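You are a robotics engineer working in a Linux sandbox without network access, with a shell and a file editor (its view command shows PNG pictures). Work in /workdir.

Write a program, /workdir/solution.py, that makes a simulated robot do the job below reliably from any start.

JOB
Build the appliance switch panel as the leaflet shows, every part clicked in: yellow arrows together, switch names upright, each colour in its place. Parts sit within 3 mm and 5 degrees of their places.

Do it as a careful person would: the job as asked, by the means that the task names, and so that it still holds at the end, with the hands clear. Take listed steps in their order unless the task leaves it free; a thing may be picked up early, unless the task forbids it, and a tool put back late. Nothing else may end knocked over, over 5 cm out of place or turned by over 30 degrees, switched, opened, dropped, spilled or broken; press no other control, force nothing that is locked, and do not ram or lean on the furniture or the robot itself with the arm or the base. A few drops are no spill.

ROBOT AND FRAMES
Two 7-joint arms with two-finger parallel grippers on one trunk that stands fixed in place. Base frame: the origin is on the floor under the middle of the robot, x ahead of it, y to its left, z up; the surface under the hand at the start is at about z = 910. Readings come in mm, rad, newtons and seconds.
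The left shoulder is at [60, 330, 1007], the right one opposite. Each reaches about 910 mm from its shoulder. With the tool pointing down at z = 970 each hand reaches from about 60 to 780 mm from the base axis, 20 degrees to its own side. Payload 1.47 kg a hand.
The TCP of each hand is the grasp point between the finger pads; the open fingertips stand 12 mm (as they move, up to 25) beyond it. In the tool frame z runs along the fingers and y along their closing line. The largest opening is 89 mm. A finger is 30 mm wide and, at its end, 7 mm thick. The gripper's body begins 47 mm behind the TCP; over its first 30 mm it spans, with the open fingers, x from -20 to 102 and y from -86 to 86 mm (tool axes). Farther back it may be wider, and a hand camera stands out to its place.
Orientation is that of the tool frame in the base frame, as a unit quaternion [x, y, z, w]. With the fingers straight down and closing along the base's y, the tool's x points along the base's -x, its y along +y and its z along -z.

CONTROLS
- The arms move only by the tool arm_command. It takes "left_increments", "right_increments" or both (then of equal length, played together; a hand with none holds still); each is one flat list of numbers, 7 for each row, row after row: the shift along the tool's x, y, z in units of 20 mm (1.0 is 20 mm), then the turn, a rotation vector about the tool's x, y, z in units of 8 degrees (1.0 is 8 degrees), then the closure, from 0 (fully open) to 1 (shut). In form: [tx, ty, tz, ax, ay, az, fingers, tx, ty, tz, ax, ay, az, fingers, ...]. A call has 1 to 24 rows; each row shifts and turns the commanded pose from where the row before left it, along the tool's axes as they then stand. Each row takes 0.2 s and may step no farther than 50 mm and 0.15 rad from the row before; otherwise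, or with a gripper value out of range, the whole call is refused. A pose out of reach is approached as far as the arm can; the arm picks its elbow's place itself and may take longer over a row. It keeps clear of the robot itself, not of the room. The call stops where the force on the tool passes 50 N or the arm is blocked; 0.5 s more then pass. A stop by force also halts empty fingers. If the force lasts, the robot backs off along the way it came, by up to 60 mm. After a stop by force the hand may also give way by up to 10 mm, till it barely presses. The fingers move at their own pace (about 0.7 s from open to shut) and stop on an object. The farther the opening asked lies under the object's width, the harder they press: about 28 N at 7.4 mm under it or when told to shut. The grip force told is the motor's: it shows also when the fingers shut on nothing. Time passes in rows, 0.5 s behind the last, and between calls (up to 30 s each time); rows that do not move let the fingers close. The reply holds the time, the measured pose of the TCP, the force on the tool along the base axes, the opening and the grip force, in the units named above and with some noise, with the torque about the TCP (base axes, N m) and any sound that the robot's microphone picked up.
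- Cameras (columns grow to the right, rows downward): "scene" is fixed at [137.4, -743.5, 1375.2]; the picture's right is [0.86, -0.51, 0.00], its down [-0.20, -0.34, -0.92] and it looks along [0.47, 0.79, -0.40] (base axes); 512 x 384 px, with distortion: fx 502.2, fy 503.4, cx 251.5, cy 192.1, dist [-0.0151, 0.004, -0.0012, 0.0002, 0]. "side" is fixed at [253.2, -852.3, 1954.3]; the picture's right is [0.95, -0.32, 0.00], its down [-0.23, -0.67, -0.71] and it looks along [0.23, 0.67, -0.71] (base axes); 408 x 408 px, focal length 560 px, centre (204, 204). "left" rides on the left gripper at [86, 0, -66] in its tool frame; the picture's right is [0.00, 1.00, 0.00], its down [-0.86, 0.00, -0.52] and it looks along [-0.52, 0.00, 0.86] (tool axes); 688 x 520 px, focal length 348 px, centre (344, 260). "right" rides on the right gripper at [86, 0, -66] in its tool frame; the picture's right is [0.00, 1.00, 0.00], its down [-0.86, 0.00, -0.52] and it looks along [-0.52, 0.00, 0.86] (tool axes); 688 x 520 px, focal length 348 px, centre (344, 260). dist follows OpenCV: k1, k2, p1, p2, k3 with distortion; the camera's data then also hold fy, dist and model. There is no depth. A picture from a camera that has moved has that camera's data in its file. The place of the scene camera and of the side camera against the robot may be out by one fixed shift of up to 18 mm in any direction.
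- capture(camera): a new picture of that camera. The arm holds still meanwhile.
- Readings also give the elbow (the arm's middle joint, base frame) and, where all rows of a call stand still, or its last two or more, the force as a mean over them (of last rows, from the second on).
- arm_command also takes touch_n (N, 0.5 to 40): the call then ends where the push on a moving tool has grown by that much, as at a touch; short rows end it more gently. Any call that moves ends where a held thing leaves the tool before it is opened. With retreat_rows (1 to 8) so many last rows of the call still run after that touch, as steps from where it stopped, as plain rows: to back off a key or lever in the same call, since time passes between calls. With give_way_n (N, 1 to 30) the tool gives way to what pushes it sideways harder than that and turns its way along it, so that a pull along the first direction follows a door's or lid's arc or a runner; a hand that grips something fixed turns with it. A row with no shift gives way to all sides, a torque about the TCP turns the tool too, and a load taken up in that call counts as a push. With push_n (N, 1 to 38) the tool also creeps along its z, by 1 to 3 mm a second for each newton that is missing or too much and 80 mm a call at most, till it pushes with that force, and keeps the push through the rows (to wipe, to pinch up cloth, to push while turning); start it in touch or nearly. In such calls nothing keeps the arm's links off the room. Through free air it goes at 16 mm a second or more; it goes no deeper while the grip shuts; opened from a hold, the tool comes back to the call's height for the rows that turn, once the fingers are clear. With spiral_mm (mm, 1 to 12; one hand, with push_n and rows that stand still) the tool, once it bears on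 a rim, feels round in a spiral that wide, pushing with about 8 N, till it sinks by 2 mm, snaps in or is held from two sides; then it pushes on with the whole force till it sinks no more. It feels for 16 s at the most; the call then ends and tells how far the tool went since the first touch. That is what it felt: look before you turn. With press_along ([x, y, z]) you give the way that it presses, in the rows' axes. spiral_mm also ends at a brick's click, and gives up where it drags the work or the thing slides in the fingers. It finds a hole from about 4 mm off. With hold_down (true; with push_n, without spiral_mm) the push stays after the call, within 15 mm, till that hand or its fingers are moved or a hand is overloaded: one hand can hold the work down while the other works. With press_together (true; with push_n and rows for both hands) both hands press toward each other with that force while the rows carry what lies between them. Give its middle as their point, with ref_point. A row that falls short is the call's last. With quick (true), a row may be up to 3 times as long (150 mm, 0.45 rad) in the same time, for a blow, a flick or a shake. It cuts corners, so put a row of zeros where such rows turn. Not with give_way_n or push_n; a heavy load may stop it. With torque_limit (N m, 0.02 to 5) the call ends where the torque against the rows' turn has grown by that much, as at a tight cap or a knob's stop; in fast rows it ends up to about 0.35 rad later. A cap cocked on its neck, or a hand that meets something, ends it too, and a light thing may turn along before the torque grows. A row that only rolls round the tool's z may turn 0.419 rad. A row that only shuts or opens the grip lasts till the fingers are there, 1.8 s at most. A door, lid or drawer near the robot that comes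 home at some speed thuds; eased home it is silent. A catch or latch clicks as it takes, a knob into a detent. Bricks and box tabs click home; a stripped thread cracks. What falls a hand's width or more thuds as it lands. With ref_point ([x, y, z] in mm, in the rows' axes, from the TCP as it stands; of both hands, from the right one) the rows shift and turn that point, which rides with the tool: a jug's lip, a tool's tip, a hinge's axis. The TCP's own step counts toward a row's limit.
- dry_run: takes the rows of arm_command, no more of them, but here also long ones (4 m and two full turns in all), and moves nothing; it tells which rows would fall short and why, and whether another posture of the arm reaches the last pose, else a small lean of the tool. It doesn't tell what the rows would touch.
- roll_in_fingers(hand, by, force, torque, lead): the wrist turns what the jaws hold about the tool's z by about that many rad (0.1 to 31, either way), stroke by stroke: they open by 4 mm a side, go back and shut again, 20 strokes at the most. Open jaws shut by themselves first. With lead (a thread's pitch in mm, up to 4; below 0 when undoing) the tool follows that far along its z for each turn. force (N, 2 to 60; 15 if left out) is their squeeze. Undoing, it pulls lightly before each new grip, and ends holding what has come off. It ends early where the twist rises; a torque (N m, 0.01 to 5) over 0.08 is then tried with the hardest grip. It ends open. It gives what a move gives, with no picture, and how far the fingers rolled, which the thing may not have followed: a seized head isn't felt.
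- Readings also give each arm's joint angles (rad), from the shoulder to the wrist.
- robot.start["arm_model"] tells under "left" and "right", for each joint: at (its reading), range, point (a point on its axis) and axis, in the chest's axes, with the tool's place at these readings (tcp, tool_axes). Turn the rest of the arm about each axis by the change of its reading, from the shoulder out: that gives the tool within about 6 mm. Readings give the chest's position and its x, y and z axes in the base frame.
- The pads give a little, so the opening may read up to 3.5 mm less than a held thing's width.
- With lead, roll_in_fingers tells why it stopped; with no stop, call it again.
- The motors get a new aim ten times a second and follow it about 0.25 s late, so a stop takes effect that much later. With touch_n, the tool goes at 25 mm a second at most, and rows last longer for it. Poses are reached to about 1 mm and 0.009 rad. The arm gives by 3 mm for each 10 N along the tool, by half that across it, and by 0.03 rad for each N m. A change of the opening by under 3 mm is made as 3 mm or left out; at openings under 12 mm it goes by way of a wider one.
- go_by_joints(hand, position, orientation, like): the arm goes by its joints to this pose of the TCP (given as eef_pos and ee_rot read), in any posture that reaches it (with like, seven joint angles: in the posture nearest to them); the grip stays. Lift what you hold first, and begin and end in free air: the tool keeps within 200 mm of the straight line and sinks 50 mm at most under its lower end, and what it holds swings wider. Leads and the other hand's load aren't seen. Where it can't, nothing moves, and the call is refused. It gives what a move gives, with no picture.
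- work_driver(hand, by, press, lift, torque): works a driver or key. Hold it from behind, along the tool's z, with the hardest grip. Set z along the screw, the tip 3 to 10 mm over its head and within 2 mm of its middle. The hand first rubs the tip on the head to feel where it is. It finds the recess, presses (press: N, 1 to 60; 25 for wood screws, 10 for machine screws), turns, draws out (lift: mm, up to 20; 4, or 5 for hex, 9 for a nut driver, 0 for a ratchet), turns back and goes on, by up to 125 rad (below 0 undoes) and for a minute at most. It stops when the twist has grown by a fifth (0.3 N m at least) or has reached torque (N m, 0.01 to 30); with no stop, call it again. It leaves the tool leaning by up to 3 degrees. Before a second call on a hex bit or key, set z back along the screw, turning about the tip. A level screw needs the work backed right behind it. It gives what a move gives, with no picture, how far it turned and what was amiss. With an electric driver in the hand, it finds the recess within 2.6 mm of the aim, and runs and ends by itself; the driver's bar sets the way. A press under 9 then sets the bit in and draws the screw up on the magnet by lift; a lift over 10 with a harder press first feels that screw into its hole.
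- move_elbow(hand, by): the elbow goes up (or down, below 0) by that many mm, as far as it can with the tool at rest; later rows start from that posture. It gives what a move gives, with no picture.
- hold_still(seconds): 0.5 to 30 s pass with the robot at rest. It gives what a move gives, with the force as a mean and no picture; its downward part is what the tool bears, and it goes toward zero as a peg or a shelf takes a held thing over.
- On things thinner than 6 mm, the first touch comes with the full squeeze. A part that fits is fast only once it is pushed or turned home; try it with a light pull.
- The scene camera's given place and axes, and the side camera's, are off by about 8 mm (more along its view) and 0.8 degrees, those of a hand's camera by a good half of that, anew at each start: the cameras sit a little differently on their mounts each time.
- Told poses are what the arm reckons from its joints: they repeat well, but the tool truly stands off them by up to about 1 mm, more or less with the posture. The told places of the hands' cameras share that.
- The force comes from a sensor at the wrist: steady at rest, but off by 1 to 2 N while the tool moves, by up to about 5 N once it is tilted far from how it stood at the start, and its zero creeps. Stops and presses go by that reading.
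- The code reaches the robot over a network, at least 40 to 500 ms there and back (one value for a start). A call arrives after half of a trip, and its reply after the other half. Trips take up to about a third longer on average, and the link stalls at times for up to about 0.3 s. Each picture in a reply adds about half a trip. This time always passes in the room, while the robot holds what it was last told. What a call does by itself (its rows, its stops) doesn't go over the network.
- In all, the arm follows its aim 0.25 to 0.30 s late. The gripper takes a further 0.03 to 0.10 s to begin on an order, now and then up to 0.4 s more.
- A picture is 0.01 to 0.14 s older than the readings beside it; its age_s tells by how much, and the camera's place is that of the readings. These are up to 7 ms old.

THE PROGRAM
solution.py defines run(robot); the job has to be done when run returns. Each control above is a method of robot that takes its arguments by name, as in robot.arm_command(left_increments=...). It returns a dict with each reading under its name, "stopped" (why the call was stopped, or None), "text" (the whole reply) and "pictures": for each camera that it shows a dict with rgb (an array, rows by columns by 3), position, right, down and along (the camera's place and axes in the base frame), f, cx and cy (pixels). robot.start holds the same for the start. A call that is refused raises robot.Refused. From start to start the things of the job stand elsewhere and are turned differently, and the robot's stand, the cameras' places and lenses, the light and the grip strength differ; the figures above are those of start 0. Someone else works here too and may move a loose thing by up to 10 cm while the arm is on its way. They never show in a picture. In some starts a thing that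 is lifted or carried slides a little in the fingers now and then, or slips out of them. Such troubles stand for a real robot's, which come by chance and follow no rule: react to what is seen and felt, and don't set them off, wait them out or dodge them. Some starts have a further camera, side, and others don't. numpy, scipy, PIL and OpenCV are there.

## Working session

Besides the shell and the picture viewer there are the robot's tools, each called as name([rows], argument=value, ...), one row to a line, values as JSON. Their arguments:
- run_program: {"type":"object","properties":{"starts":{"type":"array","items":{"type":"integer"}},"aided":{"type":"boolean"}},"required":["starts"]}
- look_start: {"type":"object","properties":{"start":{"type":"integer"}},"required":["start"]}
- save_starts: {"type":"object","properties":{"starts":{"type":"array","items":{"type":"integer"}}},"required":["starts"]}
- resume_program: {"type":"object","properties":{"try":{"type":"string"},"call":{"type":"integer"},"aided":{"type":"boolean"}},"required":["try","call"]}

Start 0 reads:
clock: 0.0
left_eef_pos: [367.4, 135.1, 1212.7]
left_ee_rot: [0.0, 1.0, 0.0, 0.0]
left_force: [0.0, 0.0, 0.0]
left_moment: [0.0, 0.0, 0.0]
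left_opening: 88.9
left_grip_force: 0.1
left_joint angles: [0.864, -0.276, -0.227, 1.597, -0.063, 1.812, -2.512]
left_elbow: [49.1, 361.0, 1303.0]
right_eef_pos: [354.9, -166.2, 1201.8]
right_ee_rot: [0.001, 1.0, 0.0, 0.0]
right_force: [0.0, 0.0, 0.0]
right_moment: [0.0, 0.0, 0.0]
right_opening: 88.9
right_grip_force: 0.1
right_joint angles: [1.148, -0.424, -0.433, 1.717, -0.178, 1.808, -2.435]
right_elbow: [48.0, -409.1, 1294.0]
chest position: [-0.1, 0.3, 1006.9]
chest axes: [[1.0, -0.0002, 0.0], [0.0002, 1.0, 0.0], [0.0, 0.0, 1.0]]
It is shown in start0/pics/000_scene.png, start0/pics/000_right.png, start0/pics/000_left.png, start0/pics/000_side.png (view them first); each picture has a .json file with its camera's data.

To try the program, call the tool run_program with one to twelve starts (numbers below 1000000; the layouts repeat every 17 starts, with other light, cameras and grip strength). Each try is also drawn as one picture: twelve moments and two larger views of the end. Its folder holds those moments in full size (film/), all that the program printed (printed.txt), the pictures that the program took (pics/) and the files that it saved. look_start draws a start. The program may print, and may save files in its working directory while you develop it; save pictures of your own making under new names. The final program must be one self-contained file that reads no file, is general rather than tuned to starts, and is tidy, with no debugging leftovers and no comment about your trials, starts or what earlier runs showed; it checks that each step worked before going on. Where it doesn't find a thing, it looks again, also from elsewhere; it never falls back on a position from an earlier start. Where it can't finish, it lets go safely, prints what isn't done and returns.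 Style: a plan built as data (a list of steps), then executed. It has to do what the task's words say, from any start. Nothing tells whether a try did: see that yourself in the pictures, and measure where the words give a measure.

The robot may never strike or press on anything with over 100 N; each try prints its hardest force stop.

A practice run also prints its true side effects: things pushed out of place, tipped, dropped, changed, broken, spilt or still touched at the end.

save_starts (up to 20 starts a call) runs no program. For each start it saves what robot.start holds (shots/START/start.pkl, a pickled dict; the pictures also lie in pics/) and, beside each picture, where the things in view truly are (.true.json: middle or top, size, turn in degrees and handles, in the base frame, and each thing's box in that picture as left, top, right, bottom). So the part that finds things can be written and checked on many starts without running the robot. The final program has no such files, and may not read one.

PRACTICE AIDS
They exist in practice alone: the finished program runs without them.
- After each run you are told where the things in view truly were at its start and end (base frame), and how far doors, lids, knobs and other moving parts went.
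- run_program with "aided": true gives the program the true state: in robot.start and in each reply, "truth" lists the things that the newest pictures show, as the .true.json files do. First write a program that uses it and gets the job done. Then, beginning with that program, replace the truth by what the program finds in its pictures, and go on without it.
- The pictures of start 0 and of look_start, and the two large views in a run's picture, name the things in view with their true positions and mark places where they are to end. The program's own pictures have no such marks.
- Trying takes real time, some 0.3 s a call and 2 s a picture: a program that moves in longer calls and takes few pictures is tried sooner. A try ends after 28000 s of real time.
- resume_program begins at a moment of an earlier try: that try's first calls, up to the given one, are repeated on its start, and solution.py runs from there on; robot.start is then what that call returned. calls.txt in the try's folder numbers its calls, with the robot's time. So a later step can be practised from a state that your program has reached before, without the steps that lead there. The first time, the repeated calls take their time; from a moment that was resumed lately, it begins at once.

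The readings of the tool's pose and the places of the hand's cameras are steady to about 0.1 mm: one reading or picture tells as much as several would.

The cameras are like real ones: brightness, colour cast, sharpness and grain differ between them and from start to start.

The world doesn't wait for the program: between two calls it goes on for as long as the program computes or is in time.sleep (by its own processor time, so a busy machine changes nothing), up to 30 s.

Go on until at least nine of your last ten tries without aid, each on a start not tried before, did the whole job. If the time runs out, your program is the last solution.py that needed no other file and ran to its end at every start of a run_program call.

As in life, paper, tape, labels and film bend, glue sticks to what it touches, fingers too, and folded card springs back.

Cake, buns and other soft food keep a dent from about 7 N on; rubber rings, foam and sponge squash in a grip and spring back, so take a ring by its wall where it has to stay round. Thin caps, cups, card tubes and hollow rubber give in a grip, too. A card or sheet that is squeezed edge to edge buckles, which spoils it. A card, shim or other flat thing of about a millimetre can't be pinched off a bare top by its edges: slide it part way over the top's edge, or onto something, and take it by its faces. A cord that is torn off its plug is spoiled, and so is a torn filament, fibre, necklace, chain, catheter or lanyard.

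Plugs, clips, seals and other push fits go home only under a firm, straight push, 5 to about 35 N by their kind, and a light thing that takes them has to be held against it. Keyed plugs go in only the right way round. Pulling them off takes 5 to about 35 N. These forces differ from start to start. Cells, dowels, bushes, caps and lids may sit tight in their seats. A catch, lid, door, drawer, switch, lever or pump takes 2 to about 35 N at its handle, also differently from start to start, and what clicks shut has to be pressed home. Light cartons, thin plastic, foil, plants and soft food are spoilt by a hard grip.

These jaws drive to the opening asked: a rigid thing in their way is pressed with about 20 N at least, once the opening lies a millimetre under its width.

```bash
cd /workdir; ls -laR . | head -60; for f in start0/pics/*.json; do echo $f; cat $f; echo; done; nproc; free -g; python3 -V
```

```text
.:
total 16
drwxr-xr-x  4 agent agent 4096 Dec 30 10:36 .
drwxr-xr-x 22 root  root  4096 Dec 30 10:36 ..
drwxr-xr-x  2 agent agent 4096 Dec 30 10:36 pics
drwxr-xr-x  3 agent agent 4096 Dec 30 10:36 start0

./pics:
total 8
drwxr-xr-x 2 agent agent 4096 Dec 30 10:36 .
drwxr-xr-x 4 agent agent 4096 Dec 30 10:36 ..

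./start0:
total 12
drwxr-xr-x 3 agent agent 4096 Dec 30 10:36 .
drwxr-xr-x 4 agent agent 4096 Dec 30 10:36 ..
drwxr-xr-x 2 agent agent 4096 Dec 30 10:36 pics

./start0/pics:
total 1544
drwxr-xr-x 2 agent agent   4096 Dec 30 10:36 .
drwxr-xr-x 3 agent agent   4096 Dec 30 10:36 ..
-rw-r--r-- 1 agent agent    188 Jan  1  1970 000_left.json
-rw-r--r-- 1 agent agent 445981 Jan  1  1970 000_left.png
-rw-r--r-- 1 agent agent    195 Jan  1  1970 000_right.json
-rw-r--r-- 1 agent agent 537076 Jan  1  1970 000_right.png
-rw-r--r-- 1 agent agent    274 Jan  1  1970 000_scene.json
-rw-r--r-- 1 agent agent 289192 Jan  1  1970 000_scene.png
-rw-r--r-- 1 agent agent    195 Jan  1  1970 000_side.json
-rw-r--r-- 1 agent agent 277960 Jan  1  1970 000_side.png
start0/pics/000_left.json
{"position": [281.4, 135.1, 1279.8], "right": [0.0012, 1.0, 0.0008], "down": [0.857, -0.0016, 0.5153], "along": [0.5153, 0.0, -0.857], "f": 347.5, "cx": 344.0, "cy": 260.0, "age_s": 0.049}
start0/pics/000_right.json
{"position": [268.5, -166.2, 1268.1], "right": [0.0015, 1.0, 0.0002], "down": [0.8566, -0.0014, 0.5159], "along": [0.5159, -0.0005, -0.8566], "f": 347.5, "cx": 344.0, "cy": 260.0, "age_s": 0.049}
start0/pics/000_scene.json
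{"position": [137.4, -743.5, 1375.2], "right": [0.8581, -0.5135, 0.0], "down": [-0.2048, -0.3422, -0.917], "along": [0.4709, 0.7869, -0.3988], "f": 502.2, "cx": 251.5, "cy": 192.1, "fy": 503.4, "dist": [-0.0151, 0.004, -0.0012, 0.0002, 0], "model": "radial", "age_s": 0.079}
start0/pics/000_side.json
{"position": [253.2, -852.3, 1954.3], "right": [0.9466, -0.3223, 0.0], "down": [-0.228, -0.6695, -0.707], "along": [0.2279, 0.6692, -0.7072], "f": 560.5, "cx": 204.0, "cy": 204.0, "age_s": 0.044}
2
               total        used        free      shared  buff/cache   available
Mem:               3           0           3           0           0           3
Swap:              0           0           0
Python 3.13.15
```

View /workdir/start0/pics/000_scene.png

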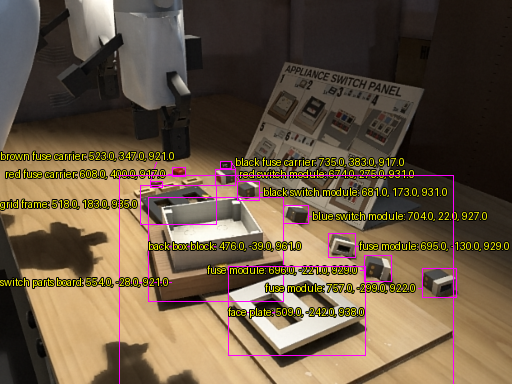

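View /workdir/start0/pics/000_right.png

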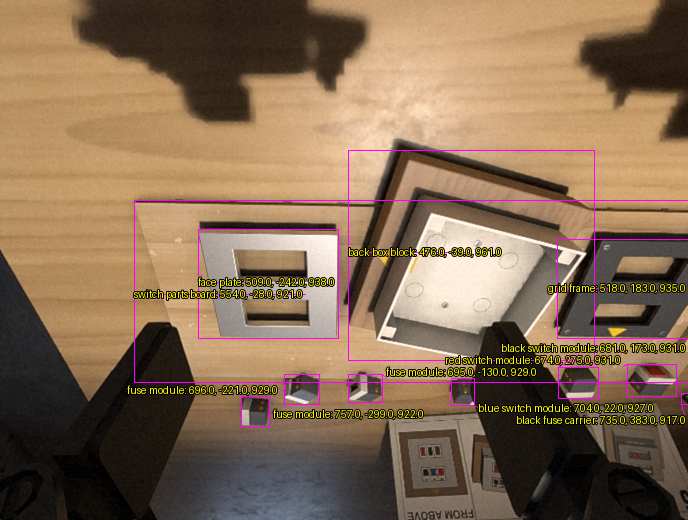

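View /workdir/start0/pics/000_left.png

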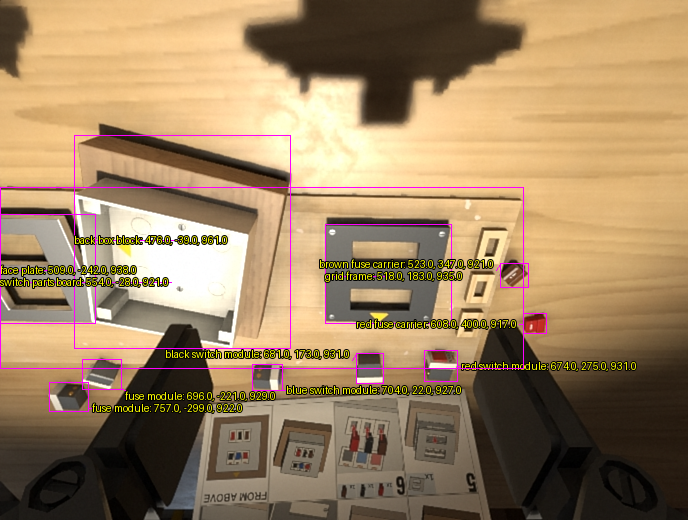

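View /workdir/start0/pics/000_side.png

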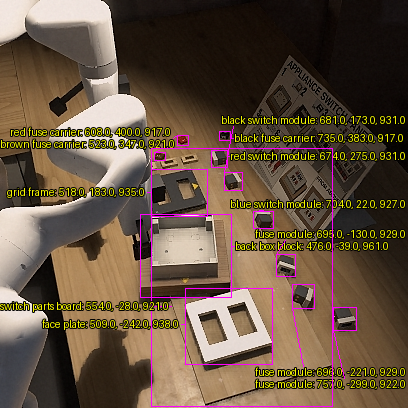

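save_starts(starts=[0,1,2,3,4,5,6,7,8,9,10,11,12,13,14,15,16])

```text
shots/0: start.pkl, pics/000_scene.true.json, pics/000_right.true.json, pics/000_left.true.json, pics/000_side.true.json
shots/1: start.pkl, pics/000_scene.true.json, pics/000_right.true.json, pics/000_left.true.json, pics/000_side.true.json
shots/2: start.pkl, pics/000_scene.true.json, pics/000_right.true.json, pics/000_left.true.json, pics/000_side.true.json
shots/3: start.pkl, pics/000_scene.true.json, pics/000_right.true.json, pics/000_left.true.json, pics/000_side.true.json
shots/4: start.pkl, pics/000_scene.true.json, pics/000_right.true.json, pics/000_left.true.json, pics/000_side.true.json
shots/5: start.pkl, pics/000_scene.true.json, pics/000_right.true.json, pics/000_left.true.json, pics/000_side.true.json
shots/6: start.pkl, pics/000_scene.true.json, pics/000_right.true.json, pics/000_left.true.json, pics/000_side.true.json
shots/7: start.pkl, pics/000_scene.true.json, pics/000_right.true.json, pics/000_left.true.json, pics/000_side.true.json
shots/8: start.pkl, pics/000_scene.true.json, pics/000_right.true.json, pics/000_left.true.json, pics/000_side.true.json
shots/9: start.pkl, pics/000_scene.true.json, pics/000_right.true.json, pics/000_left.true.json, pics/000_side.true.json
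shots/10: start.pkl, pics/000_scene.true.json, pics/000_right.true.json, pics/000_left.true.json, pics/000_side.true.json
shots/11: start.pkl, pics/000_scene.true.json, pics/000_right.true.json, pics/000_left.true.json, pics/000_side.true.json
shots/12: start.pkl, pics/000_scene.true.json, pics/000_right.true.json, pics/000_left.true.json, pics/000_side.true.json
shots/13: start.pkl, pics/000_scene.true.json, pics/000_right.true.json, pics/000_left.true.json, pics/000_side.true.json
shots/14: start.pkl, pics/000_scene.true.json, pics/000_right.true.json, pics/000_left.true.json, pics/000_side.true.json
shots/15: start.pkl, pics/000_scene.true.json, pics/000_right.true.json, pics/000_left.true.json, pics/000_side.true.json
shots/16: start.pkl, pics/000_scene.true.json, pics/000_right.true.json, pics/000_left.true.json, pics/000_side.true.json
```

```bash
cd /workdir; ls -R shots/0; python3 -c "
import pickle
s=pickle.load(open('shots/0/start.pkl','rb'))
for k,v in s.items():
    if k=='pictures':
        for c,p in v.items(): print(c,{a:(b if a!='rgb' else b.shape) for a,b in p.items()})
    else: print(k,':',v)
"; cat shots/0/pics/000_scene.true.json
```

```text
shots/0:
pics
start.pkl

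shots/0/pics:
000_left.json
000_left.png
000_left.true.json
000_right.json
000_right.png
000_right.true.json
000_scene.json
000_scene.png
000_scene.true.json
000_side.json
000_side.png
000_side.true.json
stopped : None
text : clock: 0.0
left_eef_pos: [367.4, 135.1, 1212.7]
left_ee_rot: [0.0, 1.0, 0.0, 0.0]
left_force: [0.0, 0.0, 0.0]
left_moment: [0.0, 0.0, 0.0]
left_opening: 88.9
left_grip_force: 0.1
left_joint angles: [0.864, -0.276, -0.227, 1.597, -0.063, 1.812, -2.512]
left_elbow: [49.1, 361.0, 1303.0]
right_eef_pos: [354.9, -166.2, 1201.8]
right_ee_rot: [0.001, 1.0, 0.0, 0.0]
right_force: [0.0, 0.0, 0.0]
right_moment: [0.0, 0.0, 0.0]
right_opening: 88.9
right_grip_force: 0.1
right_joint angles: [1.148, -0.424, -0.433, 1.717, -0.178, 1.808, -2.435]
right_elbow: [48.0, -409.1, 1294.0]
chest position: [-0.1, 0.3, 1006.9]
chest axes: [[1.0, -0.0002, 0.0], [0.0002, 1.0, 0.0], [0.0, 0.0, 1.0]]
clock : 0.0
left_eef_pos : [367.4, 135.1, 1212.7]
left_ee_rot : [0.0, 1.0, 0.0, 0.0]
left_force : [0.0, 0.0, 0.0]
left_moment : [0.0, 0.0, 0.0]
left_opening : 88.9
left_grip_force : 0.1
left_joint angles : [0.864, -0.276, -0.227, 1.597, -0.063, 1.812, -2.512]
left_elbow : [49.1, 361.0, 1303.0]
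right_eef_pos : [354.9, -166.2, 1201.8]
right_ee_rot : [0.001, 1.0, 0.0, 0.0]
right_force : [0.0, 0.0, 0.0]
right_moment : [0.0, 0.0, 0.0]
right_opening : 88.9
right_grip_force : 0.1
right_joint angles : [1.148, -0.424, -0.433, 1.717, -0.178, 1.808, -2.435]
right_elbow : [48.0, -409.1, 1294.0]
chest position : [-0.1, 0.3, 1006.9]
chest axes : [[1.0, -0.0002, 0.0], [0.0002, 1.0, 0.0], [0.0, 0.0, 1.0]]
scene {'position': array([ 137.4, -743.5, 1375.2]), 'right': array([ 0.8581, -0.5135,  0.    ]), 'down': array([-0.2048, -0.3422, -0.917 ]), 'along': array([ 0.4709,  0.7869, -0.3988]), 'f': 502.2, 'cx': 251.5, 'cy': 192.1, 'fy': 503.4, 'dist': array([-0.0151,  0.004 , -0.0012,  0.0002,  0.    ]), 'model': 'radial', 'age_s': 0.079, 'rgb': (384, 512, 3)}
right {'position': array([ 268.5, -166.2, 1268.1]), 'right': array([1.5e-03, 1.0e+00, 2.0e-04]), 'down': array([ 0.8566, -0.0014,  0.5159]), 'along': array([ 5.159e-01, -5.000e-04, -8.566e-01]), 'f': 347.5, 'cx': 344.0, 'cy': 260.0, 'age_s': 0.049, 'rgb': (520, 688, 3)}
left {'position': array([ 281.4,  135.1, 1279.8]), 'right': array([1.2e-03, 1.0e+00, 8.0e-04]), 'down': array([ 0.857 , -0.0016,  0.5153]), 'along': array([ 0.5153,  0.    , -0.857 ]), 'f': 347.5, 'cx': 344.0, 'cy': 260.0, 'age_s': 0.049, 'rgb': (520, 688, 3)}
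side {'position': array([ 253.2, -852.3, 1954.3]), 'right': array([ 0.9466, -0.3223,  0.    ]), 'down': array([-0.228 , -0.6695, -0.707 ]), 'along': array([ 0.2279,  0.6692, -0.7072]), 'f': 560.5, 'cx': 204.0, 'cy': 204.0, 'age_s': 0.044, 'rgb': (408, 408, 3)}
arm_model : {'left': {'at': [0.86411, -0.27506, -0.22742, 1.59767, -0.06353, 1.81218, -2.51205], 'range': [[-3.05433, 3.05433], [-2.02458, 2.05949], [-3.05433, 3.05433], [-0.05236, 3.15905], [-3.05433, 3.05433], [-1.65806, 3.10669], [-3.05433, 3.05433]], 'point': [[60.0, 330.0, 0.0], [60.0, 330.0, 0.0], [8.3, 390.5, 282.0], [49.3, 360.8, 295.9], [306.0, 179.7, 452.7], [306.0, 179.7, 452.7], [367.4, 135.0, 355.7]], 'axis': [[0.0, 0.0, -1.0], [0.7605, 0.6494, 0.0], [0.1764, -0.2066, -0.9624], [0.6, 0.7976, -0.0612], [-0.7848, 0.572, -0.2386], [0.589, 0.8082, 0.0004], [0.0001, -0.0006, 1.0]], 'slides': [False, False, False, False, False, False, False], 'tcp': [367.4, 135.1, 205.9], 'tool_axes': [[-1.0, 0.0003, 0.0001], [0.0003, 1.0, 0.0006], [-0.0001, 0.0006, -1.0]]}, 'right': {'at': [1.14843, -0.42359, -0.43371, 1.7174, -0.17855, 1.80851, -2.43439], 'range': [[-3.05433, 3.05433], [-2.02458, 2.05949], [-3.05433, 3.05433], [-0.05236, 3.15905], [-3.05433, 3.05433], [-1.65806, 3.10669], [-3.05433, 3.05433]], 'point': [[60.0, -330.0, 0.0], [60.0, -330.0, 0.0], [10.6, -439.8, 267.1], [48.6, -409.3, 286.7], [297.0, -215.4, 441.6], [297.0, -215.4, 441.6], [354.9, -166.0, 344.6]], 'axis': [[0.0, 0.0, 1.0], [-0.9121, 0.41, 0.0], [-0.1685, -0.3749, 0.9116], [-0.6706, 0.7214, 0.1727], [0.7393, 0.6307, 0.2359], [-0.6491, 0.7607, 0.0], [0.0003, 0.0003, -1.0]], 'slides': [False, False, False, False, False, False, False], 'tcp': [354.9, -166.0, 194.8], 'tool_axes': [[-1.0, 0.0009, -0.0003], [0.0009, 1.0, 0.0003], [0.0003, 0.0003, -1.0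]]}}
{"time_s": 0.0, "things": [{"name": "back box block", "centre": [476.0, -39.0, 961.0], "size": [200.0, 190.0, 85.0], "yaw": 165.0, "tilt": 0, "foot_top_z": [919.0, 1004.0], "box": [148, 197, 283, 301]}, {"name": "grid frame", "centre": [518.0, 183.0, 935.0], "size": [138.0, 138.0, 5.0], "yaw": -91.0, "tilt": 0, "foot_top_z": [933.0, 938.0], "box": [140, 185, 216, 224]}, {"name": "red switch module", "centre": [674.0, 275.0, 931.0], "size": [25.0, 38.0, 41.0], "yaw": -4.0, "tilt": 90, "foot_top_z": [919.0, 944.0], "box": [215, 169, 235, 185]}, {"name": "blue switch module", "centre": [704.0, 22.0, 927.0], "size": [25.0, 38.0, 41.0], "yaw": -2.0, "tilt": 91, "foot_top_z": [910.0, 945.0], "box": [283, 205, 308, 223]}, {"name": "black switch module", "centre": [681.0, 173.0, 931.0], "size": [25.0, 38.0, 41.0], "yaw": -178.0, "tilt": 90, "foot_top_z": [919.0, 944.0], "box": [237, 181, 259, 200]}, {"name": "fuse module", "centre": [695.0, -130.0, 929.0], "size": [25.0, 38.0, 37.0], "yaw": -1.0, "tilt": 81, "foot_top_z": [909.0, 949.0], "box": [328, 233, 355, 257]}, {"name": "fuse module", "centre": [696.0, -221.0, 929.0], "size": [25.0, 38.0, 37.0], "yaw": -1.0, "tilt": 102, "foot_top_z": [910.0, 947.0], "box": [364, 255, 391, 281]}, {"name": "fuse module", "centre": [757.0, -299.0, 922.0], "size": [25.0, 38.0, 37.0], "yaw": 83.0, "tilt": 90, "foot_top_z": [910.0, 935.0], "box": [422, 268, 456, 297]}, {"name": "face plate", "centre": [509.0, -242.0, 938.0], "size": [146.0, 146.0, 10.0], "yaw": -91.0, "tilt": 0, "foot_top_z": [933.0, 943.0], "box": [228, 266, 365, 355]}, {"name": "brown fuse carrier", "centre": [523.0, 347.0, 921.0], "size": [14.0, 26.0, 25.0], "yaw": 53.0, "tilt": 110, "foot_top_z": [910.0, 932.0], "box": [150, 181, 162, 187]}, {"name": "black fuse carrier",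 "centre": [735.0, 383.0, 917.0], "size": [14.0, 26.0, 25.0], "yaw": 50.0, "tilt": 81, "foot_top_z": [908.0, 926.0], "box": [220, 161, 231, 168]}, {"name": "red fuse carrier", "centre": [608.0, 400.0, 917.0], "size": [14.0, 26.0, 25.0], "yaw": -79.0, "tilt": 90, "foot_top_z": [910.0, 924.0], "box": [172, 167, 185, 176]}, {"name": "switch parts board", "centre": [554.0, -28.0, 921.0], "size": [720.0, 270.0, 23.0], "yaw": -91.0, "tilt": 0, "foot_top_z": [910.0, 933.0], "box": [119, 175, 453, 390]}]}
```

```bash
cd /workdir; mkdir -p v; cat > tl.py <<'E'
import json,sys,glob
for s in sys.argv[1:]:
    T={}
    print('--',s)
    seen=set()
    for f in sorted(glob.glob(f'shots/{s}/pics/*.true.json')):
        for t in json.load(open(f))['things']:
            k=(t['name'],tuple(t['centre']))
            if k in seen: continue
            seen.add(k)
            print('  %-22s'%t['name'],t['centre'],t['size'],t['yaw'],t['tilt'],t['foot_top_z'],{a:b for a,b in t.items() if a not in('name','centre','size','yaw','tilt','foot_top_z','box')} or '')
E
python3 tl.py 1 2 3 4 5 6; python3 -c "
from PIL import Image
ims=[Image.open(f'shots/{s}/pics/000_scene.png') for s in range(9)]
W=Image.new('RGB',(512*3,384*3))
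for i,m in enumerate(ims): W.paste(m,((i%3)*512,(i//3)*384))
W.save('v/a.png')"
```

```text
-- 1
  back box block         [601.0, -66.0, 961.0] [200.0, 190.0, 85.0] -89.0 0 [919.0, 1004.0] 
  grid frame             [572.0, 144.0, 935.0] [138.0, 138.0, 5.0] -89.0 0 [933.0, 938.0] 
  red switch module      [751.0, 351.0, 922.0] [25.0, 38.0, 41.0] 136.0 90 [910.0, 935.0] 
  blue switch module     [713.0, 113.0, 931.0] [25.0, 38.0, 41.0] 95.0 90 [919.0, 944.0] 
  black switch module    [762.0, 37.0, 928.0] [25.0, 38.0, 41.0] 1.0 74 [909.0, 947.0] 
  fuse module            [749.0, -199.0, 931.0] [25.0, 38.0, 37.0] 17.0 90 [919.0, 944.0] 
  fuse module            [705.0, -258.0, 931.0] [25.0, 38.0, 37.0] -101.0 90 [919.0, 944.0] 
  fuse module            [661.0, -415.0, 931.0] [25.0, 38.0, 37.0] -20.0 90 [919.0, 944.0] 
  face plate             [581.0, -281.0, 938.0] [146.0, 146.0, 10.0] -89.0 0 [933.0, 943.0] 
  brown fuse carrier     [619.0, 281.0, 931.0] [14.0, 26.0, 25.0] 169.0 0 [919.0, 944.0] 
  black fuse carrier     [728.0, 232.0, 926.0] [14.0, 26.0, 25.0] -32.0 90 [919.0, 933.0] 
  red fuse carrier       [611.0, 378.0, 917.0] [14.0, 26.0, 25.0] 121.0 81 [908.0, 926.0] 
  switch parts board     [616.0, -65.0, 921.0] [720.0, 270.0, 23.0] -89.0 0 [910.0, 933.0] 
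-- 2
  back box block         [563.0, -89.0, 961.0] [200.0, 190.0, 85.0] 174.0 0 [919.0, 1004.0] 
  grid frame             [537.0, 141.0, 935.0] [138.0, 138.0, 5.0] -88.0 0 [933.0, 938.0] 
  red switch module      [722.0, 179.0, 929.0] [25.0, 38.0, 41.0] 2.0 100 [909.0, 948.0] 
  blue switch module     [721.0, -110.0, 931.0] [25.0, 38.0, 41.0] 95.0 90 [919.0, 944.0] 
  black switch module    [676.0, 122.0, 931.0] [25.0, 38.0, 41.0] 15.0 90 [919.0, 944.0] 
  fuse module            [682.0, -219.0, 937.0] [25.0, 38.0, 37.0] -88.0 0 [919.0, 956.0] 
  fuse module            [666.0, -267.0, 931.0] [25.0, 38.0, 37.0] 16.0 90 [919.0, 944.0] 
  fuse module            [741.0, -342.0, 929.0] [25.0, 38.0, 37.0] 2.0 110 [910.0, 947.0] 
  face plate             [554.0, -284.0, 938.0] [146.0, 146.0, 10.0] -88.0 0 [933.0, 943.0] 
  brown fuse carrier     [626.0, 334.0, 917.0] [14.0, 26.0, 25.0] 71.0 81 [908.0, 926.0] 
  black fuse carrier     [655.0, 380.0, 917.0] [14.0, 26.0, 25.0] 2.0 81 [908.0, 926.0] 
  red fuse carrier       [646.0, 244.0, 926.0] [14.0, 26.0, 25.0] -57.0 90 [919.0, 933.0] 
  switch parts board     [585.0, -68.0, 921.0] [720.0, 270.0, 23.0] -88.0 0 [910.0, 933.0] 
-- 3
  back box block         [456.0, 22.0, 960.0] [200.0, 190.0, 85.0] -3.0 2 [915.0, 1006.0] 
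  grid frame             [521.0, 257.0, 935.0] [138.0, 138.0, 5.0] -88.0 0 [933.0, 938.0] 
  red switch module      [652.0, 437.0, 922.0] [25.0, 38.0, 41.0] 83.0 90 [910.0, 935.0] 
  blue switch module     [717.0, 84.0, 928.0] [25.0, 38.0, 41.0] 3.0 97 [910.0, 947.0] 
  black switch module    [676.0, 215.0, 931.0] [25.0, 38.0, 41.0] 50.0 90 [919.0, 944.0] 
  fuse module            [653.0, 38.0, 931.0] [25.0, 38.0, 37.0] -14.0 90 [919.0, 944.0] 
  fuse module            [703.0, -157.0, 931.0] [25.0, 38.0, 37.0] 120.0 90 [919.0, 944.0] 
  fuse module            [661.0, -321.0, 928.0] [25.0, 38.0, 37.0] -88.0 103 [910.0, 947.0] 
  face plate             [537.0, -168.0, 938.0] [146.0, 146.0, 10.0] -88.0 0 [933.0, 943.0] 
  brown fuse carrier     [507.0, 420.0, 921.0] [14.0, 26.0, 25.0] 90.0 78 [907.0, 934.0] 
  black fuse carrier     [661.0, 362.0, 926.0] [14.0, 26.0, 25.0] -144.0 90 [919.0, 933.0] 
  red fuse carrier       [600.0, 443.0, 917.0] [14.0, 26.0, 25.0] -54.0 81 [908.0, 926.0] 
  switch parts board     [569.0, 48.0, 921.0] [720.0, 270.0, 23.0] -88.0 0 [910.0, 933.0] 
-- 4
  back box block         [536.0, 87.0, 961.0] [200.0, 190.0, 85.0] 1.0 0 [919.0, 1004.0] 
  grid frame             [529.0, 311.0, 935.0] [138.0, 138.0, 5.0] -93.0 0 [933.0, 938.0] 
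  red switch module      [701.0, 349.0, 931.0] [25.0, 38.0, 41.0] -4.0 89 [919.0, 944.0] 
  blue switch module     [655.0, 243.0, 939.0] [25.0, 38.0, 41.0] -93.0 0 [919.0, 960.0] 
  black switch module    [686.0, 290.0, 931.0] [25.0, 38.0, 41.0] 48.0 90 [919.0, 944.0] 
  fuse module            [681.0, -13.0, 931.0] [25.0, 38.0, 37.0] -22.0 90 [919.0, 944.0] 
  fuse module            [686.0, 178.0, 931.0] [25.0, 38.0, 37.0] 134.0 90 [919.0, 944.0] 
  fuse module            [659.0, -169.0, 931.0] [25.0, 38.0, 37.0] 172.0 90 [919.0, 944.0] 
  face plate             [505.0, -114.0, 938.0] [146.0, 146.0, 10.0] -93.0 0 [933.0, 943.0] 
  brown fuse carrier     [584.0, 472.0, 917.0] [14.0, 26.0, 25.0] -29.0 88 [909.0, 924.0] 
  black fuse carrier     [691.0, 500.0, 917.0] [14.0, 26.0, 25.0] -172.0 81 [908.0, 926.0] 
  red fuse carrier       [575.0, 524.0, 917.0] [14.0, 26.0, 25.0] 63.0 81 [908.0, 926.0] 
  switch parts board     [557.0, 99.0, 921.0] [720.0, 270.0, 23.0] -93.0 0 [910.0, 933.0] 
-- 5
  back box block         [473.0, -68.0, 961.0] [200.0, 190.0, 85.0] 92.0 0 [919.0, 1004.0] 
  grid frame             [556.0, 160.0, 935.0] [138.0, 138.0, 5.0] -90.0 0 [933.0, 938.0] 
  red switch module      [618.0, 356.0, 922.0] [25.0, 38.0, 41.0] 167.0 90 [910.0, 935.0] 
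  blue switch module     [665.0, 53.0, 931.0] [25.0, 38.0, 41.0] -97.0 90 [919.0, 944.0] 
  black switch module    [738.0, -141.0, 930.0] [25.0, 38.0, 41.0] 1.0 78 [909.0, 951.0] 
  fuse module            [711.0, -70.0, 931.0] [25.0, 38.0, 37.0] 180.0 90 [919.0, 944.0] 
  fuse module            [698.0, -256.0, 931.0] [25.0, 38.0, 37.0] 127.0 90 [919.0, 944.0] 
  fuse module            [748.0, -402.0, 927.0] [25.0, 38.0, 37.0] -4.0 88 [909.0, 945.0] 
  face plate             [556.0, -265.0, 938.0] [146.0, 146.0, 10.0] -90.0 0 [933.0, 943.0] 
  brown fuse carrier     [516.0, 362.0, 917.0] [14.0, 26.0, 25.0] 144.0 81 [908.0, 926.0] 
  black fuse carrier     [661.0, 324.0, 917.0] [14.0, 26.0, 25.0] -165.0 81 [908.0, 926.0] 
  red fuse carrier       [745.0, 289.0, 921.0] [14.0, 26.0, 25.0] -9.0 78 [907.0, 934.0] 
  switch parts board     [596.0, -50.0, 921.0] [720.0, 270.0, 23.0] -90.0 0 [910.0, 933.0] 
-- 6
  back box block         [536.0, 68.0, 961.0] [200.0, 190.0, 85.0] -175.0 0 [919.0, 1004.0] 
  grid frame             [556.0, 260.0, 935.0] [138.0, 138.0, 5.0] -90.0 0 [933.0, 938.0] 
  red switch module      [718.0, 301.0, 931.0] [25.0, 38.0, 41.0] -26.0 90 [919.0, 944.0] 
  blue switch module     [729.0, -52.0, 931.0] [25.0, 38.0, 41.0] 67.0 90 [919.0, 944.0] 
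  black switch module    [746.0, 210.0, 928.0] [25.0, 38.0, 41.0] 0.0 82 [909.0, 947.0] 
  fuse module            [662.0, -91.0, 931.0] [25.0, 38.0, 37.0] -162.0 90 [919.0, 944.0] 
  fuse module            [661.0, -150.0, 931.0] [25.0, 38.0, 37.0] 171.0 90 [919.0, 944.0] 
  fuse module            [710.0, -195.0, 931.0] [25.0, 38.0, 37.0] 136.0 90 [919.0, 944.0] 
  face plate             [556.0, -165.0, 938.0] [146.0, 146.0, 10.0] -90.0 0 [933.0, 943.0] 
  brown fuse carrier     [678.0, 366.0, 926.0] [14.0, 26.0, 25.0] -161.0 90 [919.0, 933.0] 
  black fuse carrier     [500.0, 436.0, 917.0] [14.0, 26.0, 25.0] 168.0 81 [908.0, 926.0] 
  red fuse carrier       [600.0, 428.0, 917.0] [14.0, 26.0, 25.0] -154.0 81 [908.0, 926.0] 
  switch parts board     [596.0, 50.0, 921.0] [720.0, 270.0, 23.0] -90.0 0 [910.0, 933.0] 
```

View /workdir/v/a.png

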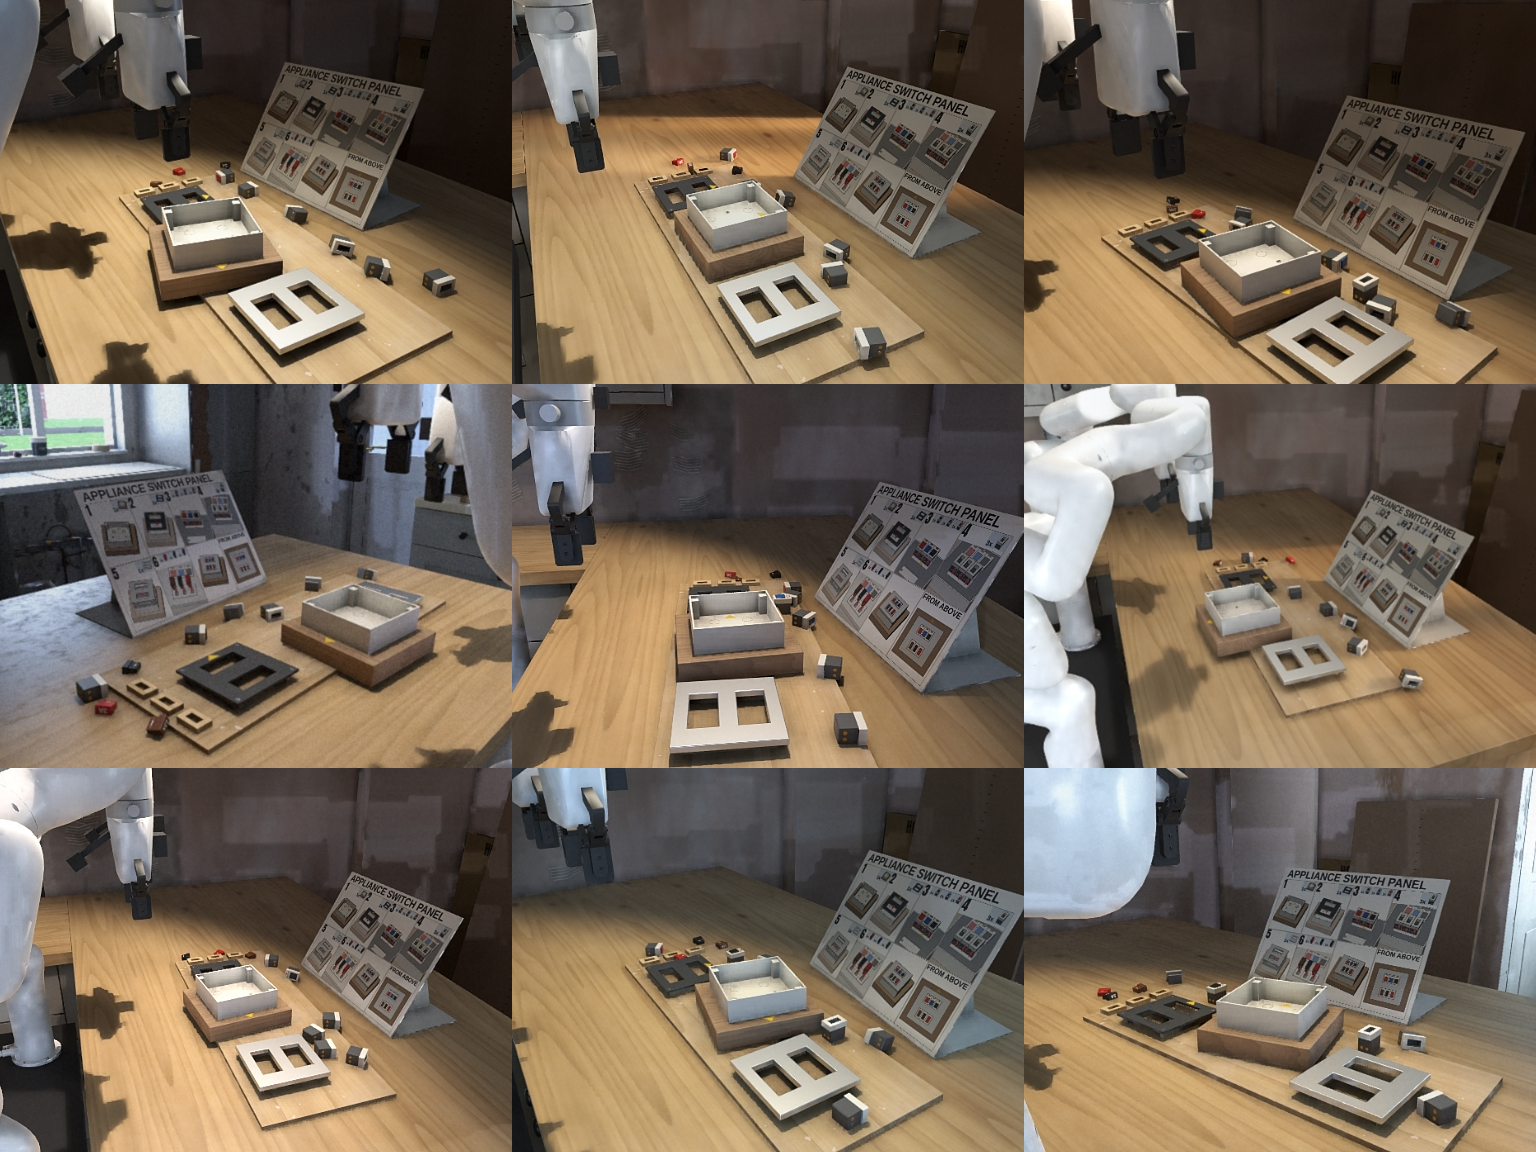

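```bash
cd /workdir; python3 tl.py 7 8 9 10 11 12 13 14 15 16 | cut -c1-110
```

```text
-- 7
  back box block         [590.0, -19.0, 961.0] [200.0, 190.0, 85.0] 166.0 0 [919.0, 1004.0] 
  grid frame             [543.0, 205.0, 935.0] [138.0, 138.0, 5.0] -91.0 0 [933.0, 938.0] 
  red switch module      [545.0, 396.0, 922.0] [25.0, 38.0, 41.0] 143.0 90 [910.0, 935.0] 
  blue switch module     [735.0, 162.0, 927.0] [25.0, 38.0, 41.0] -1.0 78 [909.0, 946.0] 
  black switch module    [673.0, 202.0, 939.0] [25.0, 38.0, 41.0] -91.0 0 [919.0, 960.0] 
  fuse module            [664.0, -163.0, 937.0] [25.0, 38.0, 37.0] -91.0 0 [919.0, 956.0] 
  fuse module            [720.0, -221.0, 928.0] [25.0, 38.0, 37.0] -1.0 87 [909.0, 946.0] 
  fuse module            [548.0, -328.0, 931.0] [25.0, 38.0, 37.0] -177.0 90 [919.0, 944.0] 
  face plate             [532.0, -220.0, 938.0] [146.0, 146.0, 10.0] -91.0 0 [933.0, 943.0] 
  brown fuse carrier     [698.0, 320.0, 926.0] [14.0, 26.0, 25.0] 96.0 90 [919.0, 933.0] 
  black fuse carrier     [672.0, 398.0, 917.0] [14.0, 26.0, 25.0] -87.0 81 [908.0, 926.0] 
  red fuse carrier       [576.0, 301.0, 926.0] [14.0, 26.0, 25.0] 8.0 90 [919.0, 933.0] 
-- 8
  back box block         [598.0, -30.0, 961.0] [200.0, 190.0, 85.0] -70.0 0 [919.0, 1004.0] 
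  grid frame             [520.0, 178.0, 935.0] [138.0, 138.0, 5.0] -86.0 0 [933.0, 938.0] 
  red switch module      [688.0, 391.0, 922.0] [25.0, 38.0, 41.0] -120.0 90 [910.0, 935.0] 
  blue switch module     [654.0, 126.0, 939.0] [25.0, 38.0, 41.0] -86.0 0 [919.0, 960.0] 
  black switch module    [650.0, 186.0, 939.0] [25.0, 38.0, 41.0] -86.0 0 [919.0, 960.0] 
  fuse module            [674.0, -178.0, 937.0] [25.0, 38.0, 37.0] -86.0 0 [919.0, 956.0] 
  fuse module            [737.0, -220.0, 928.0] [25.0, 38.0, 37.0] 4.0 79 [909.0, 946.0] 
  fuse module            [565.0, -355.0, 931.0] [25.0, 38.0, 37.0] -106.0 90 [919.0, 944.0] 
  face plate             [548.0, -246.0, 938.0] [146.0, 146.0, 10.0] -86.0 0 [933.0, 943.0] 
  brown fuse carrier     [590.0, 391.0, 917.0] [14.0, 26.0, 25.0] 179.0 81 [908.0, 926.0] 
  black fuse carrier     [517.0, 397.0, 917.0] [14.0, 26.0, 25.0] 100.0 81 [908.0, 926.0] 
  red fuse carrier       [520.0, 428.0, 917.0] [14.0, 26.0, 25.0] -134.0 90 [910.0, 924.0] 
  switch parts board     [574.0, -29.0, 921.0] [720.0, 270.0, 23.0] -86.0 0 [910.0, 933.0] 
-- 9
  back box block         [515.0, -51.0, 961.0] [200.0, 190.0, 85.0] 173.0 0 [919.0, 1004.0] 
  grid frame             [561.0, 154.0, 935.0] [138.0, 138.0, 5.0] -92.0 0 [933.0, 938.0] 
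  red switch module      [711.0, 296.0, 931.0] [25.0, 38.0, 41.0] 63.0 90 [919.0, 944.0] 
  blue switch module     [721.0, -110.0, 931.0] [25.0, 38.0, 41.0] 152.0 90 [919.0, 944.0] 
  black switch module    [717.0, -49.0, 931.0] [25.0, 38.0, 41.0] -104.0 90 [919.0, 944.0] 
  fuse module            [699.0, -212.0, 931.0] [25.0, 38.0, 37.0] 161.0 90 [919.0, 944.0] 
  fuse module            [653.0, -156.0, 931.0] [25.0, 38.0, 37.0] 92.0 90 [919.0, 944.0] 
  fuse module            [737.0, -344.0, 927.0] [25.0, 38.0, 37.0] -2.0 87 [909.0, 946.0] 
  face plate             [549.0, -270.0, 938.0] [146.0, 146.0, 10.0] -92.0 0 [933.0, 943.0] 
  brown fuse carrier     [549.0, 357.0, 917.0] [14.0, 26.0, 25.0] -144.0 81 [908.0, 926.0] 
  black fuse carrier     [655.0, 200.0, 926.0] [14.0, 26.0, 25.0] -176.0 90 [919.0, 933.0] 
  red fuse carrier       [627.0, 341.0, 917.0] [14.0, 26.0, 25.0] -118.0 81 [908.0, 926.0] 
  switch parts board     [595.0, -57.0, 921.0] [720.0, 270.0, 23.0] -92.0 0 [910.0, 933.0] 
-- 10
  back box block         [516.0, 15.0, 961.0] [200.0, 190.0, 85.0] 0.0 0 [919.0, 1004.0] 
  grid frame             [552.0, 202.0, 935.0] [138.0, 138.0, 5.0] -97.0 0 [933.0, 938.0] 
  red switch module      [583.0, 423.0, 922.0] [25.0, 38.0, 41.0] 17.0 90 [910.0, 935.0] 
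  blue switch module     [716.0, 158.0, 931.0] [25.0, 38.0, 41.0] 15.0 90 [919.0, 944.0] 
  black switch module    [689.0, 16.0, 931.0] [25.0, 38.0, 41.0] 122.0 90 [919.0, 944.0] 
  fuse module            [683.0, -178.0, 931.0] [25.0, 38.0, 37.0] 43.0 90 [919.0, 944.0] 
  fuse module            [686.0, 104.0, 931.0] [25.0, 38.0, 37.0] 81.0 90 [919.0, 944.0] 
  fuse module            [596.0, -356.0, 931.0] [25.0, 38.0, 37.0] 19.0 90 [919.0, 944.0] 
  face plate             [503.0, -220.0, 938.0] [146.0, 146.0, 10.0] -97.0 0 [933.0, 943.0] 
  brown fuse carrier     [638.0, 358.0, 917.0] [14.0, 26.0, 25.0] 82.0 90 [910.0, 924.0] 
  black fuse carrier     [624.0, 287.0, 926.0] [14.0, 26.0, 25.0] 104.0 90 [919.0, 933.0] 
  red fuse carrier       [648.0, 426.0, 917.0] [14.0, 26.0, 25.0] 103.0 81 [908.0, 926.0] 
  switch parts board     [568.0, -11.0, 921.0] [720.0, 270.0, 23.0] -97.0 0 [910.0, 933.0] 
-- 11
  back box block         [523.0, 66.0, 961.0] [200.0, 190.0, 85.0] -84.0 0 [919.0, 1004.0] 
  grid frame             [475.0, 272.0, 935.0] [138.0, 138.0, 5.0] -84.0 0 [933.0, 938.0] 
  red switch module      [618.0, 409.0, 931.0] [25.0, 38.0, 41.0] -56.0 90 [919.0, 944.0] 
  blue switch module     [650.0, 167.0, 931.0] [25.0, 38.0, 41.0] -41.0 90 [919.0, 944.0] 
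  black switch module    [652.0, 240.0, 931.0] [25.0, 38.0, 41.0] -80.0 90 [919.0, 944.0] 
  fuse module            [659.0, 61.0, 931.0] [25.0, 38.0, 37.0] 137.0 90 [919.0, 944.0] 
  fuse module            [675.0, -54.0, 931.0] [25.0, 38.0, 37.0] -163.0 90 [919.0, 944.0] 
  fuse module            [599.0, -261.0, 931.0] [25.0, 38.0, 37.0] 45.0 90 [919.0, 944.0] 
  face plate             [522.0, -150.0, 938.0] [146.0, 146.0, 10.0] -84.0 0 [933.0, 943.0] 
  brown fuse carrier     [619.0, 523.0, 917.0] [14.0, 26.0, 25.0] 179.0 81 [908.0, 926.0] 
  black fuse carrier     [513.0, 372.0, 926.0] [14.0, 26.0, 25.0] -132.0 90 [919.0, 933.0] 
  red fuse carrier       [522.0, 483.0, 917.0] [14.0, 26.0, 25.0] -39.0 81 [908.0, 926.0] 
  switch parts board     [538.0, 68.0, 921.0] [720.0, 270.0, 23.0] -84.0 0 [910.0, 933.0] 
-- 12
  back box block         [578.0, 46.0, 961.0] [200.0, 190.0, 85.0] -87.0 0 [919.0, 1004.0] 
  grid frame             [543.0, 254.0, 935.0] [138.0, 138.0, 5.0] -87.0 0 [933.0, 938.0] 
  red switch module      [720.0, 422.0, 928.0] [25.0, 38.0, 41.0] 57.0 71 [909.0, 946.0] 
  blue switch module     [708.0, 127.0, 931.0] [25.0, 38.0, 41.0] -20.0 90 [919.0, 944.0] 
  black switch module    [695.0, 263.0, 931.0] [25.0, 38.0, 41.0] 130.0 90 [919.0, 944.0] 
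  fuse module            [670.0, -174.0, 931.0] [25.0, 38.0, 37.0] 94.0 90 [919.0, 944.0] 
  fuse module            [730.0, -144.0, 931.0] [25.0, 38.0, 37.0] 109.0 90 [919.0, 944.0] 
  fuse module            [712.0, -282.0, 931.0] [25.0, 38.0, 37.0] -123.0 90 [919.0, 944.0] 
  face plate             [562.0, -170.0, 938.0] [146.0, 146.0, 10.0] -87.0 0 [933.0, 943.0] 
  brown fuse carrier     [536.0, 423.0, 917.0] [14.0, 26.0, 25.0] 76.0 81 [908.0, 926.0] 
  black fuse carrier     [542.0, 478.0, 917.0] [14.0, 26.0, 25.0] 36.0 81 [908.0, 926.0] 
  red fuse carrier       [712.0, 341.0, 926.0] [14.0, 26.0, 25.0] -66.0 90 [919.0, 933.0] 
-- 13
  back box block         [581.0, 100.0, 961.0] [200.0, 190.0, 85.0] -90.0 0 [919.0, 1004.0] 
  grid frame             [556.0, 310.0, 935.0] [138.0, 138.0, 5.0] -90.0 0 [933.0, 938.0] 
  red switch module      [742.0, 380.0, 929.0] [25.0, 38.0, 41.0] 0.0 78 [909.0, 948.0] 
  blue switch module     [696.0, 244.0, 931.0] [25.0, 38.0, 41.0] 5.0 90 [919.0, 944.0] 
  black switch module    [716.0, 92.0, 931.0] [25.0, 38.0, 41.0] 164.0 90 [919.0, 944.0] 
  fuse module            [741.0, 32.0, 928.0] [25.0, 38.0, 37.0] 0.0 66 [909.0, 947.0] 
  fuse module            [715.0, 169.0, 931.0] [25.0, 38.0, 37.0] 132.0 90 [919.0, 944.0] 
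  fuse module            [653.0, -272.0, 928.0] [25.0, 38.0, 37.0] -90.0 85 [909.0, 947.0] 
  face plate             [556.0, -115.0, 938.0] [146.0, 146.0, 10.0] -90.0 0 [933.0, 943.0] 
  brown fuse carrier     [722.0, 473.0, 917.0] [14.0, 26.0, 25.0] -92.0 81 [908.0, 926.0] 
  black fuse carrier     [682.0, 428.0, 926.0] [14.0, 26.0, 25.0] -94.0 90 [919.0, 933.0] 
  red fuse carrier       [573.0, 518.0, 917.0] [14.0, 26.0, 25.0] -89.0 81 [908.0, 926.0] 
-- 14
  back box block         [628.0, -62.0, 961.0] [200.0, 190.0, 85.0] 166.0 0 [919.0, 1004.0] 
  grid frame             [556.0, 160.0, 935.0] [138.0, 138.0, 5.0] -90.0 0 [933.0, 938.0] 
  red switch module      [713.0, 259.0, 931.0] [25.0, 38.0, 41.0] 148.0 90 [919.0, 944.0] 
  blue switch module     [686.0, 100.0, 939.0] [25.0, 38.0, 41.0] -90.0 0 [919.0, 960.0] 
  black switch module    [697.0, 147.0, 931.0] [25.0, 38.0, 41.0] -63.0 90 [919.0, 944.0] 
  fuse module            [686.0, -205.0, 937.0] [25.0, 38.0, 37.0] -90.0 0 [919.0, 956.0] 
  fuse module            [703.0, -268.0, 931.0] [25.0, 38.0, 37.0] -104.0 90 [919.0, 944.0] 
  fuse module            [472.0, -109.0, 931.0] [25.0, 38.0, 37.0] 33.0 90 [919.0, 944.0] 
  face plate             [556.0, -265.0, 938.0] [146.0, 146.0, 10.0] -90.0 0 [933.0, 943.0] 
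  brown fuse carrier     [631.0, 358.0, 917.0] [14.0, 26.0, 25.0] -144.0 81 [908.0, 926.0] 
  black fuse carrier     [665.0, 257.0, 926.0] [14.0, 26.0, 25.0] -69.0 90 [919.0, 933.0] 
  red fuse carrier       [580.0, 326.0, 917.0] [14.0, 26.0, 25.0] 172.0 81 [908.0, 926.0] 
  switch parts board     [596.0, -50.0, 921.0] [720.0, 270.0, 23.0] -90.0 0 [910.0, 933.0] 
-- 15
  back box block         [572.0, -59.0, 961.0] [200.0, 190.0, 85.0] -86.0 0 [919.0, 1004.0] 
  grid frame             [532.0, 149.0, 935.0] [138.0, 138.0, 5.0] -86.0 0 [933.0, 938.0] 
  red switch module      [626.0, 318.0, 928.0] [25.0, 38.0, 41.0] 94.0 86 [909.0, 947.0] 
  blue switch module     [713.0, -212.0, 931.0] [25.0, 38.0, 41.0] -138.0 90 [919.0, 944.0] 
  black switch module    [668.0, 102.0, 931.0] [25.0, 38.0, 41.0] -57.0 90 [919.0, 944.0] 
  fuse module            [728.0, -3.0, 928.0] [25.0, 38.0, 37.0] 5.0 87 [909.0, 948.0] 
  fuse module            [691.0, -266.0, 937.0] [25.0, 38.0, 37.0] -86.0 0 [919.0, 956.0] 
  fuse module            [581.0, -385.0, 931.0] [25.0, 38.0, 37.0] 143.0 90 [919.0, 944.0] 
  face plate             [562.0, -275.0, 938.0] [146.0, 146.0, 10.0] -86.0 0 [933.0, 943.0] 
  brown fuse carrier     [685.0, 287.0, 926.0] [14.0, 26.0, 25.0] -41.0 90 [919.0, 933.0] 
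  black fuse carrier     [721.0, 196.0, 917.0] [14.0, 26.0, 25.0] -5.0 81 [908.0, 926.0] 
  red fuse carrier       [567.0, 371.0, 917.0] [14.0, 26.0, 25.0] 60.0 81 [908.0, 926.0] 
  switch parts board     [587.0, -58.0, 921.0] [720.0, 270.0, 23.0] -86.0 0 [910.0, 933.0] 
-- 16
  back box block         [443.0, -43.0, 959.0] [200.0, 190.0, 85.0] -5.0 3 [910.0, 1007.0] 
  grid frame             [556.0, 160.0, 935.0] [138.0, 138.0, 5.0] -90.0 0 [933.0, 938.0] 
  red switch module      [632.0, 333.0, 926.0] [25.0, 38.0, 41.0] 77.0 105 [909.0, 943.0] 
  blue switch module     [701.0, 53.0, 931.0] [25.0, 38.0, 41.0] 52.0 90 [919.0, 944.0] 
  black switch module    [663.0, 148.0, 931.0] [25.0, 38.0, 41.0] -30.0 90 [919.0, 944.0] 
  fuse module            [745.0, -16.0, 928.0] [25.0, 38.0, 37.0] 0.0 80 [909.0, 947.0] 
  fuse module            [692.0, -187.0, 931.0] [25.0, 38.0, 37.0] -49.0 90 [919.0, 944.0] 
  fuse module            [728.0, -377.0, 931.0] [25.0, 38.0, 37.0] -126.0 90 [919.0, 944.0] 
  face plate             [556.0, -265.0, 938.0] [146.0, 146.0, 10.0] -90.0 0 [933.0, 943.0] 
  brown fuse carrier     [693.0, 256.0, 926.0] [14.0, 26.0, 25.0] -22.0 90 [919.0, 933.0] 
  black fuse carrier     [642.0, 366.0, 917.0] [14.0, 26.0, 25.0] -118.0 90 [910.0, 924.0] 
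  red fuse carrier       [558.0, 348.0, 917.0] [14.0, 26.0, 25.0] -165.0 81 [908.0, 926.0] 
  switch parts board     [596.0, -50.0, 921.0] [720.0, 270.0, 23.0] -90.0 0 [910.0, 933.0] 
```

look_start(start=2)

```text
clock: 0.0
left_eef_pos: [358.0, 158.0, 1233.5]
left_ee_rot: [0.0, 1.0, 0.0, 0.0]
left_force: [0.0, 0.0, 0.0]
left_moment: [0.0, 0.0, 0.0]
left_opening: 88.8
left_grip_force: 0.0
left_joint angles: [1.108, -0.333, -0.414, 1.553, -0.14, 1.892, -2.47]
left_elbow: [56.9, 383.9, 1299.9]
right_eef_pos: [329.9, -210.3, 1230.0]
right_ee_rot: [0.001, 1.0, -0.001, 0.0]
right_force: [0.0, 0.0, 0.0]
right_moment: [0.0, 0.0, 0.0]
right_opening: 88.8
right_grip_force: 0.0
right_joint angles: [1.152, -0.525, -0.422, 1.684, -0.223, 1.936, -2.44]
right_elbow: [37.0, -435.0, 1285.1]
chest position: [-0.1, 0.0, 1006.9]
chest axes: [[1.0, -0.0002, 0.0], [0.0002, 1.0, 0.0], [0.0, 0.0, 1.0]]
pictures: runs/002_start2/pics/000_scene.png, runs/002_start2/pics/000_right.png, runs/002_start2/pics/000_left.png, runs/002_start2/pics/000_side.png
```

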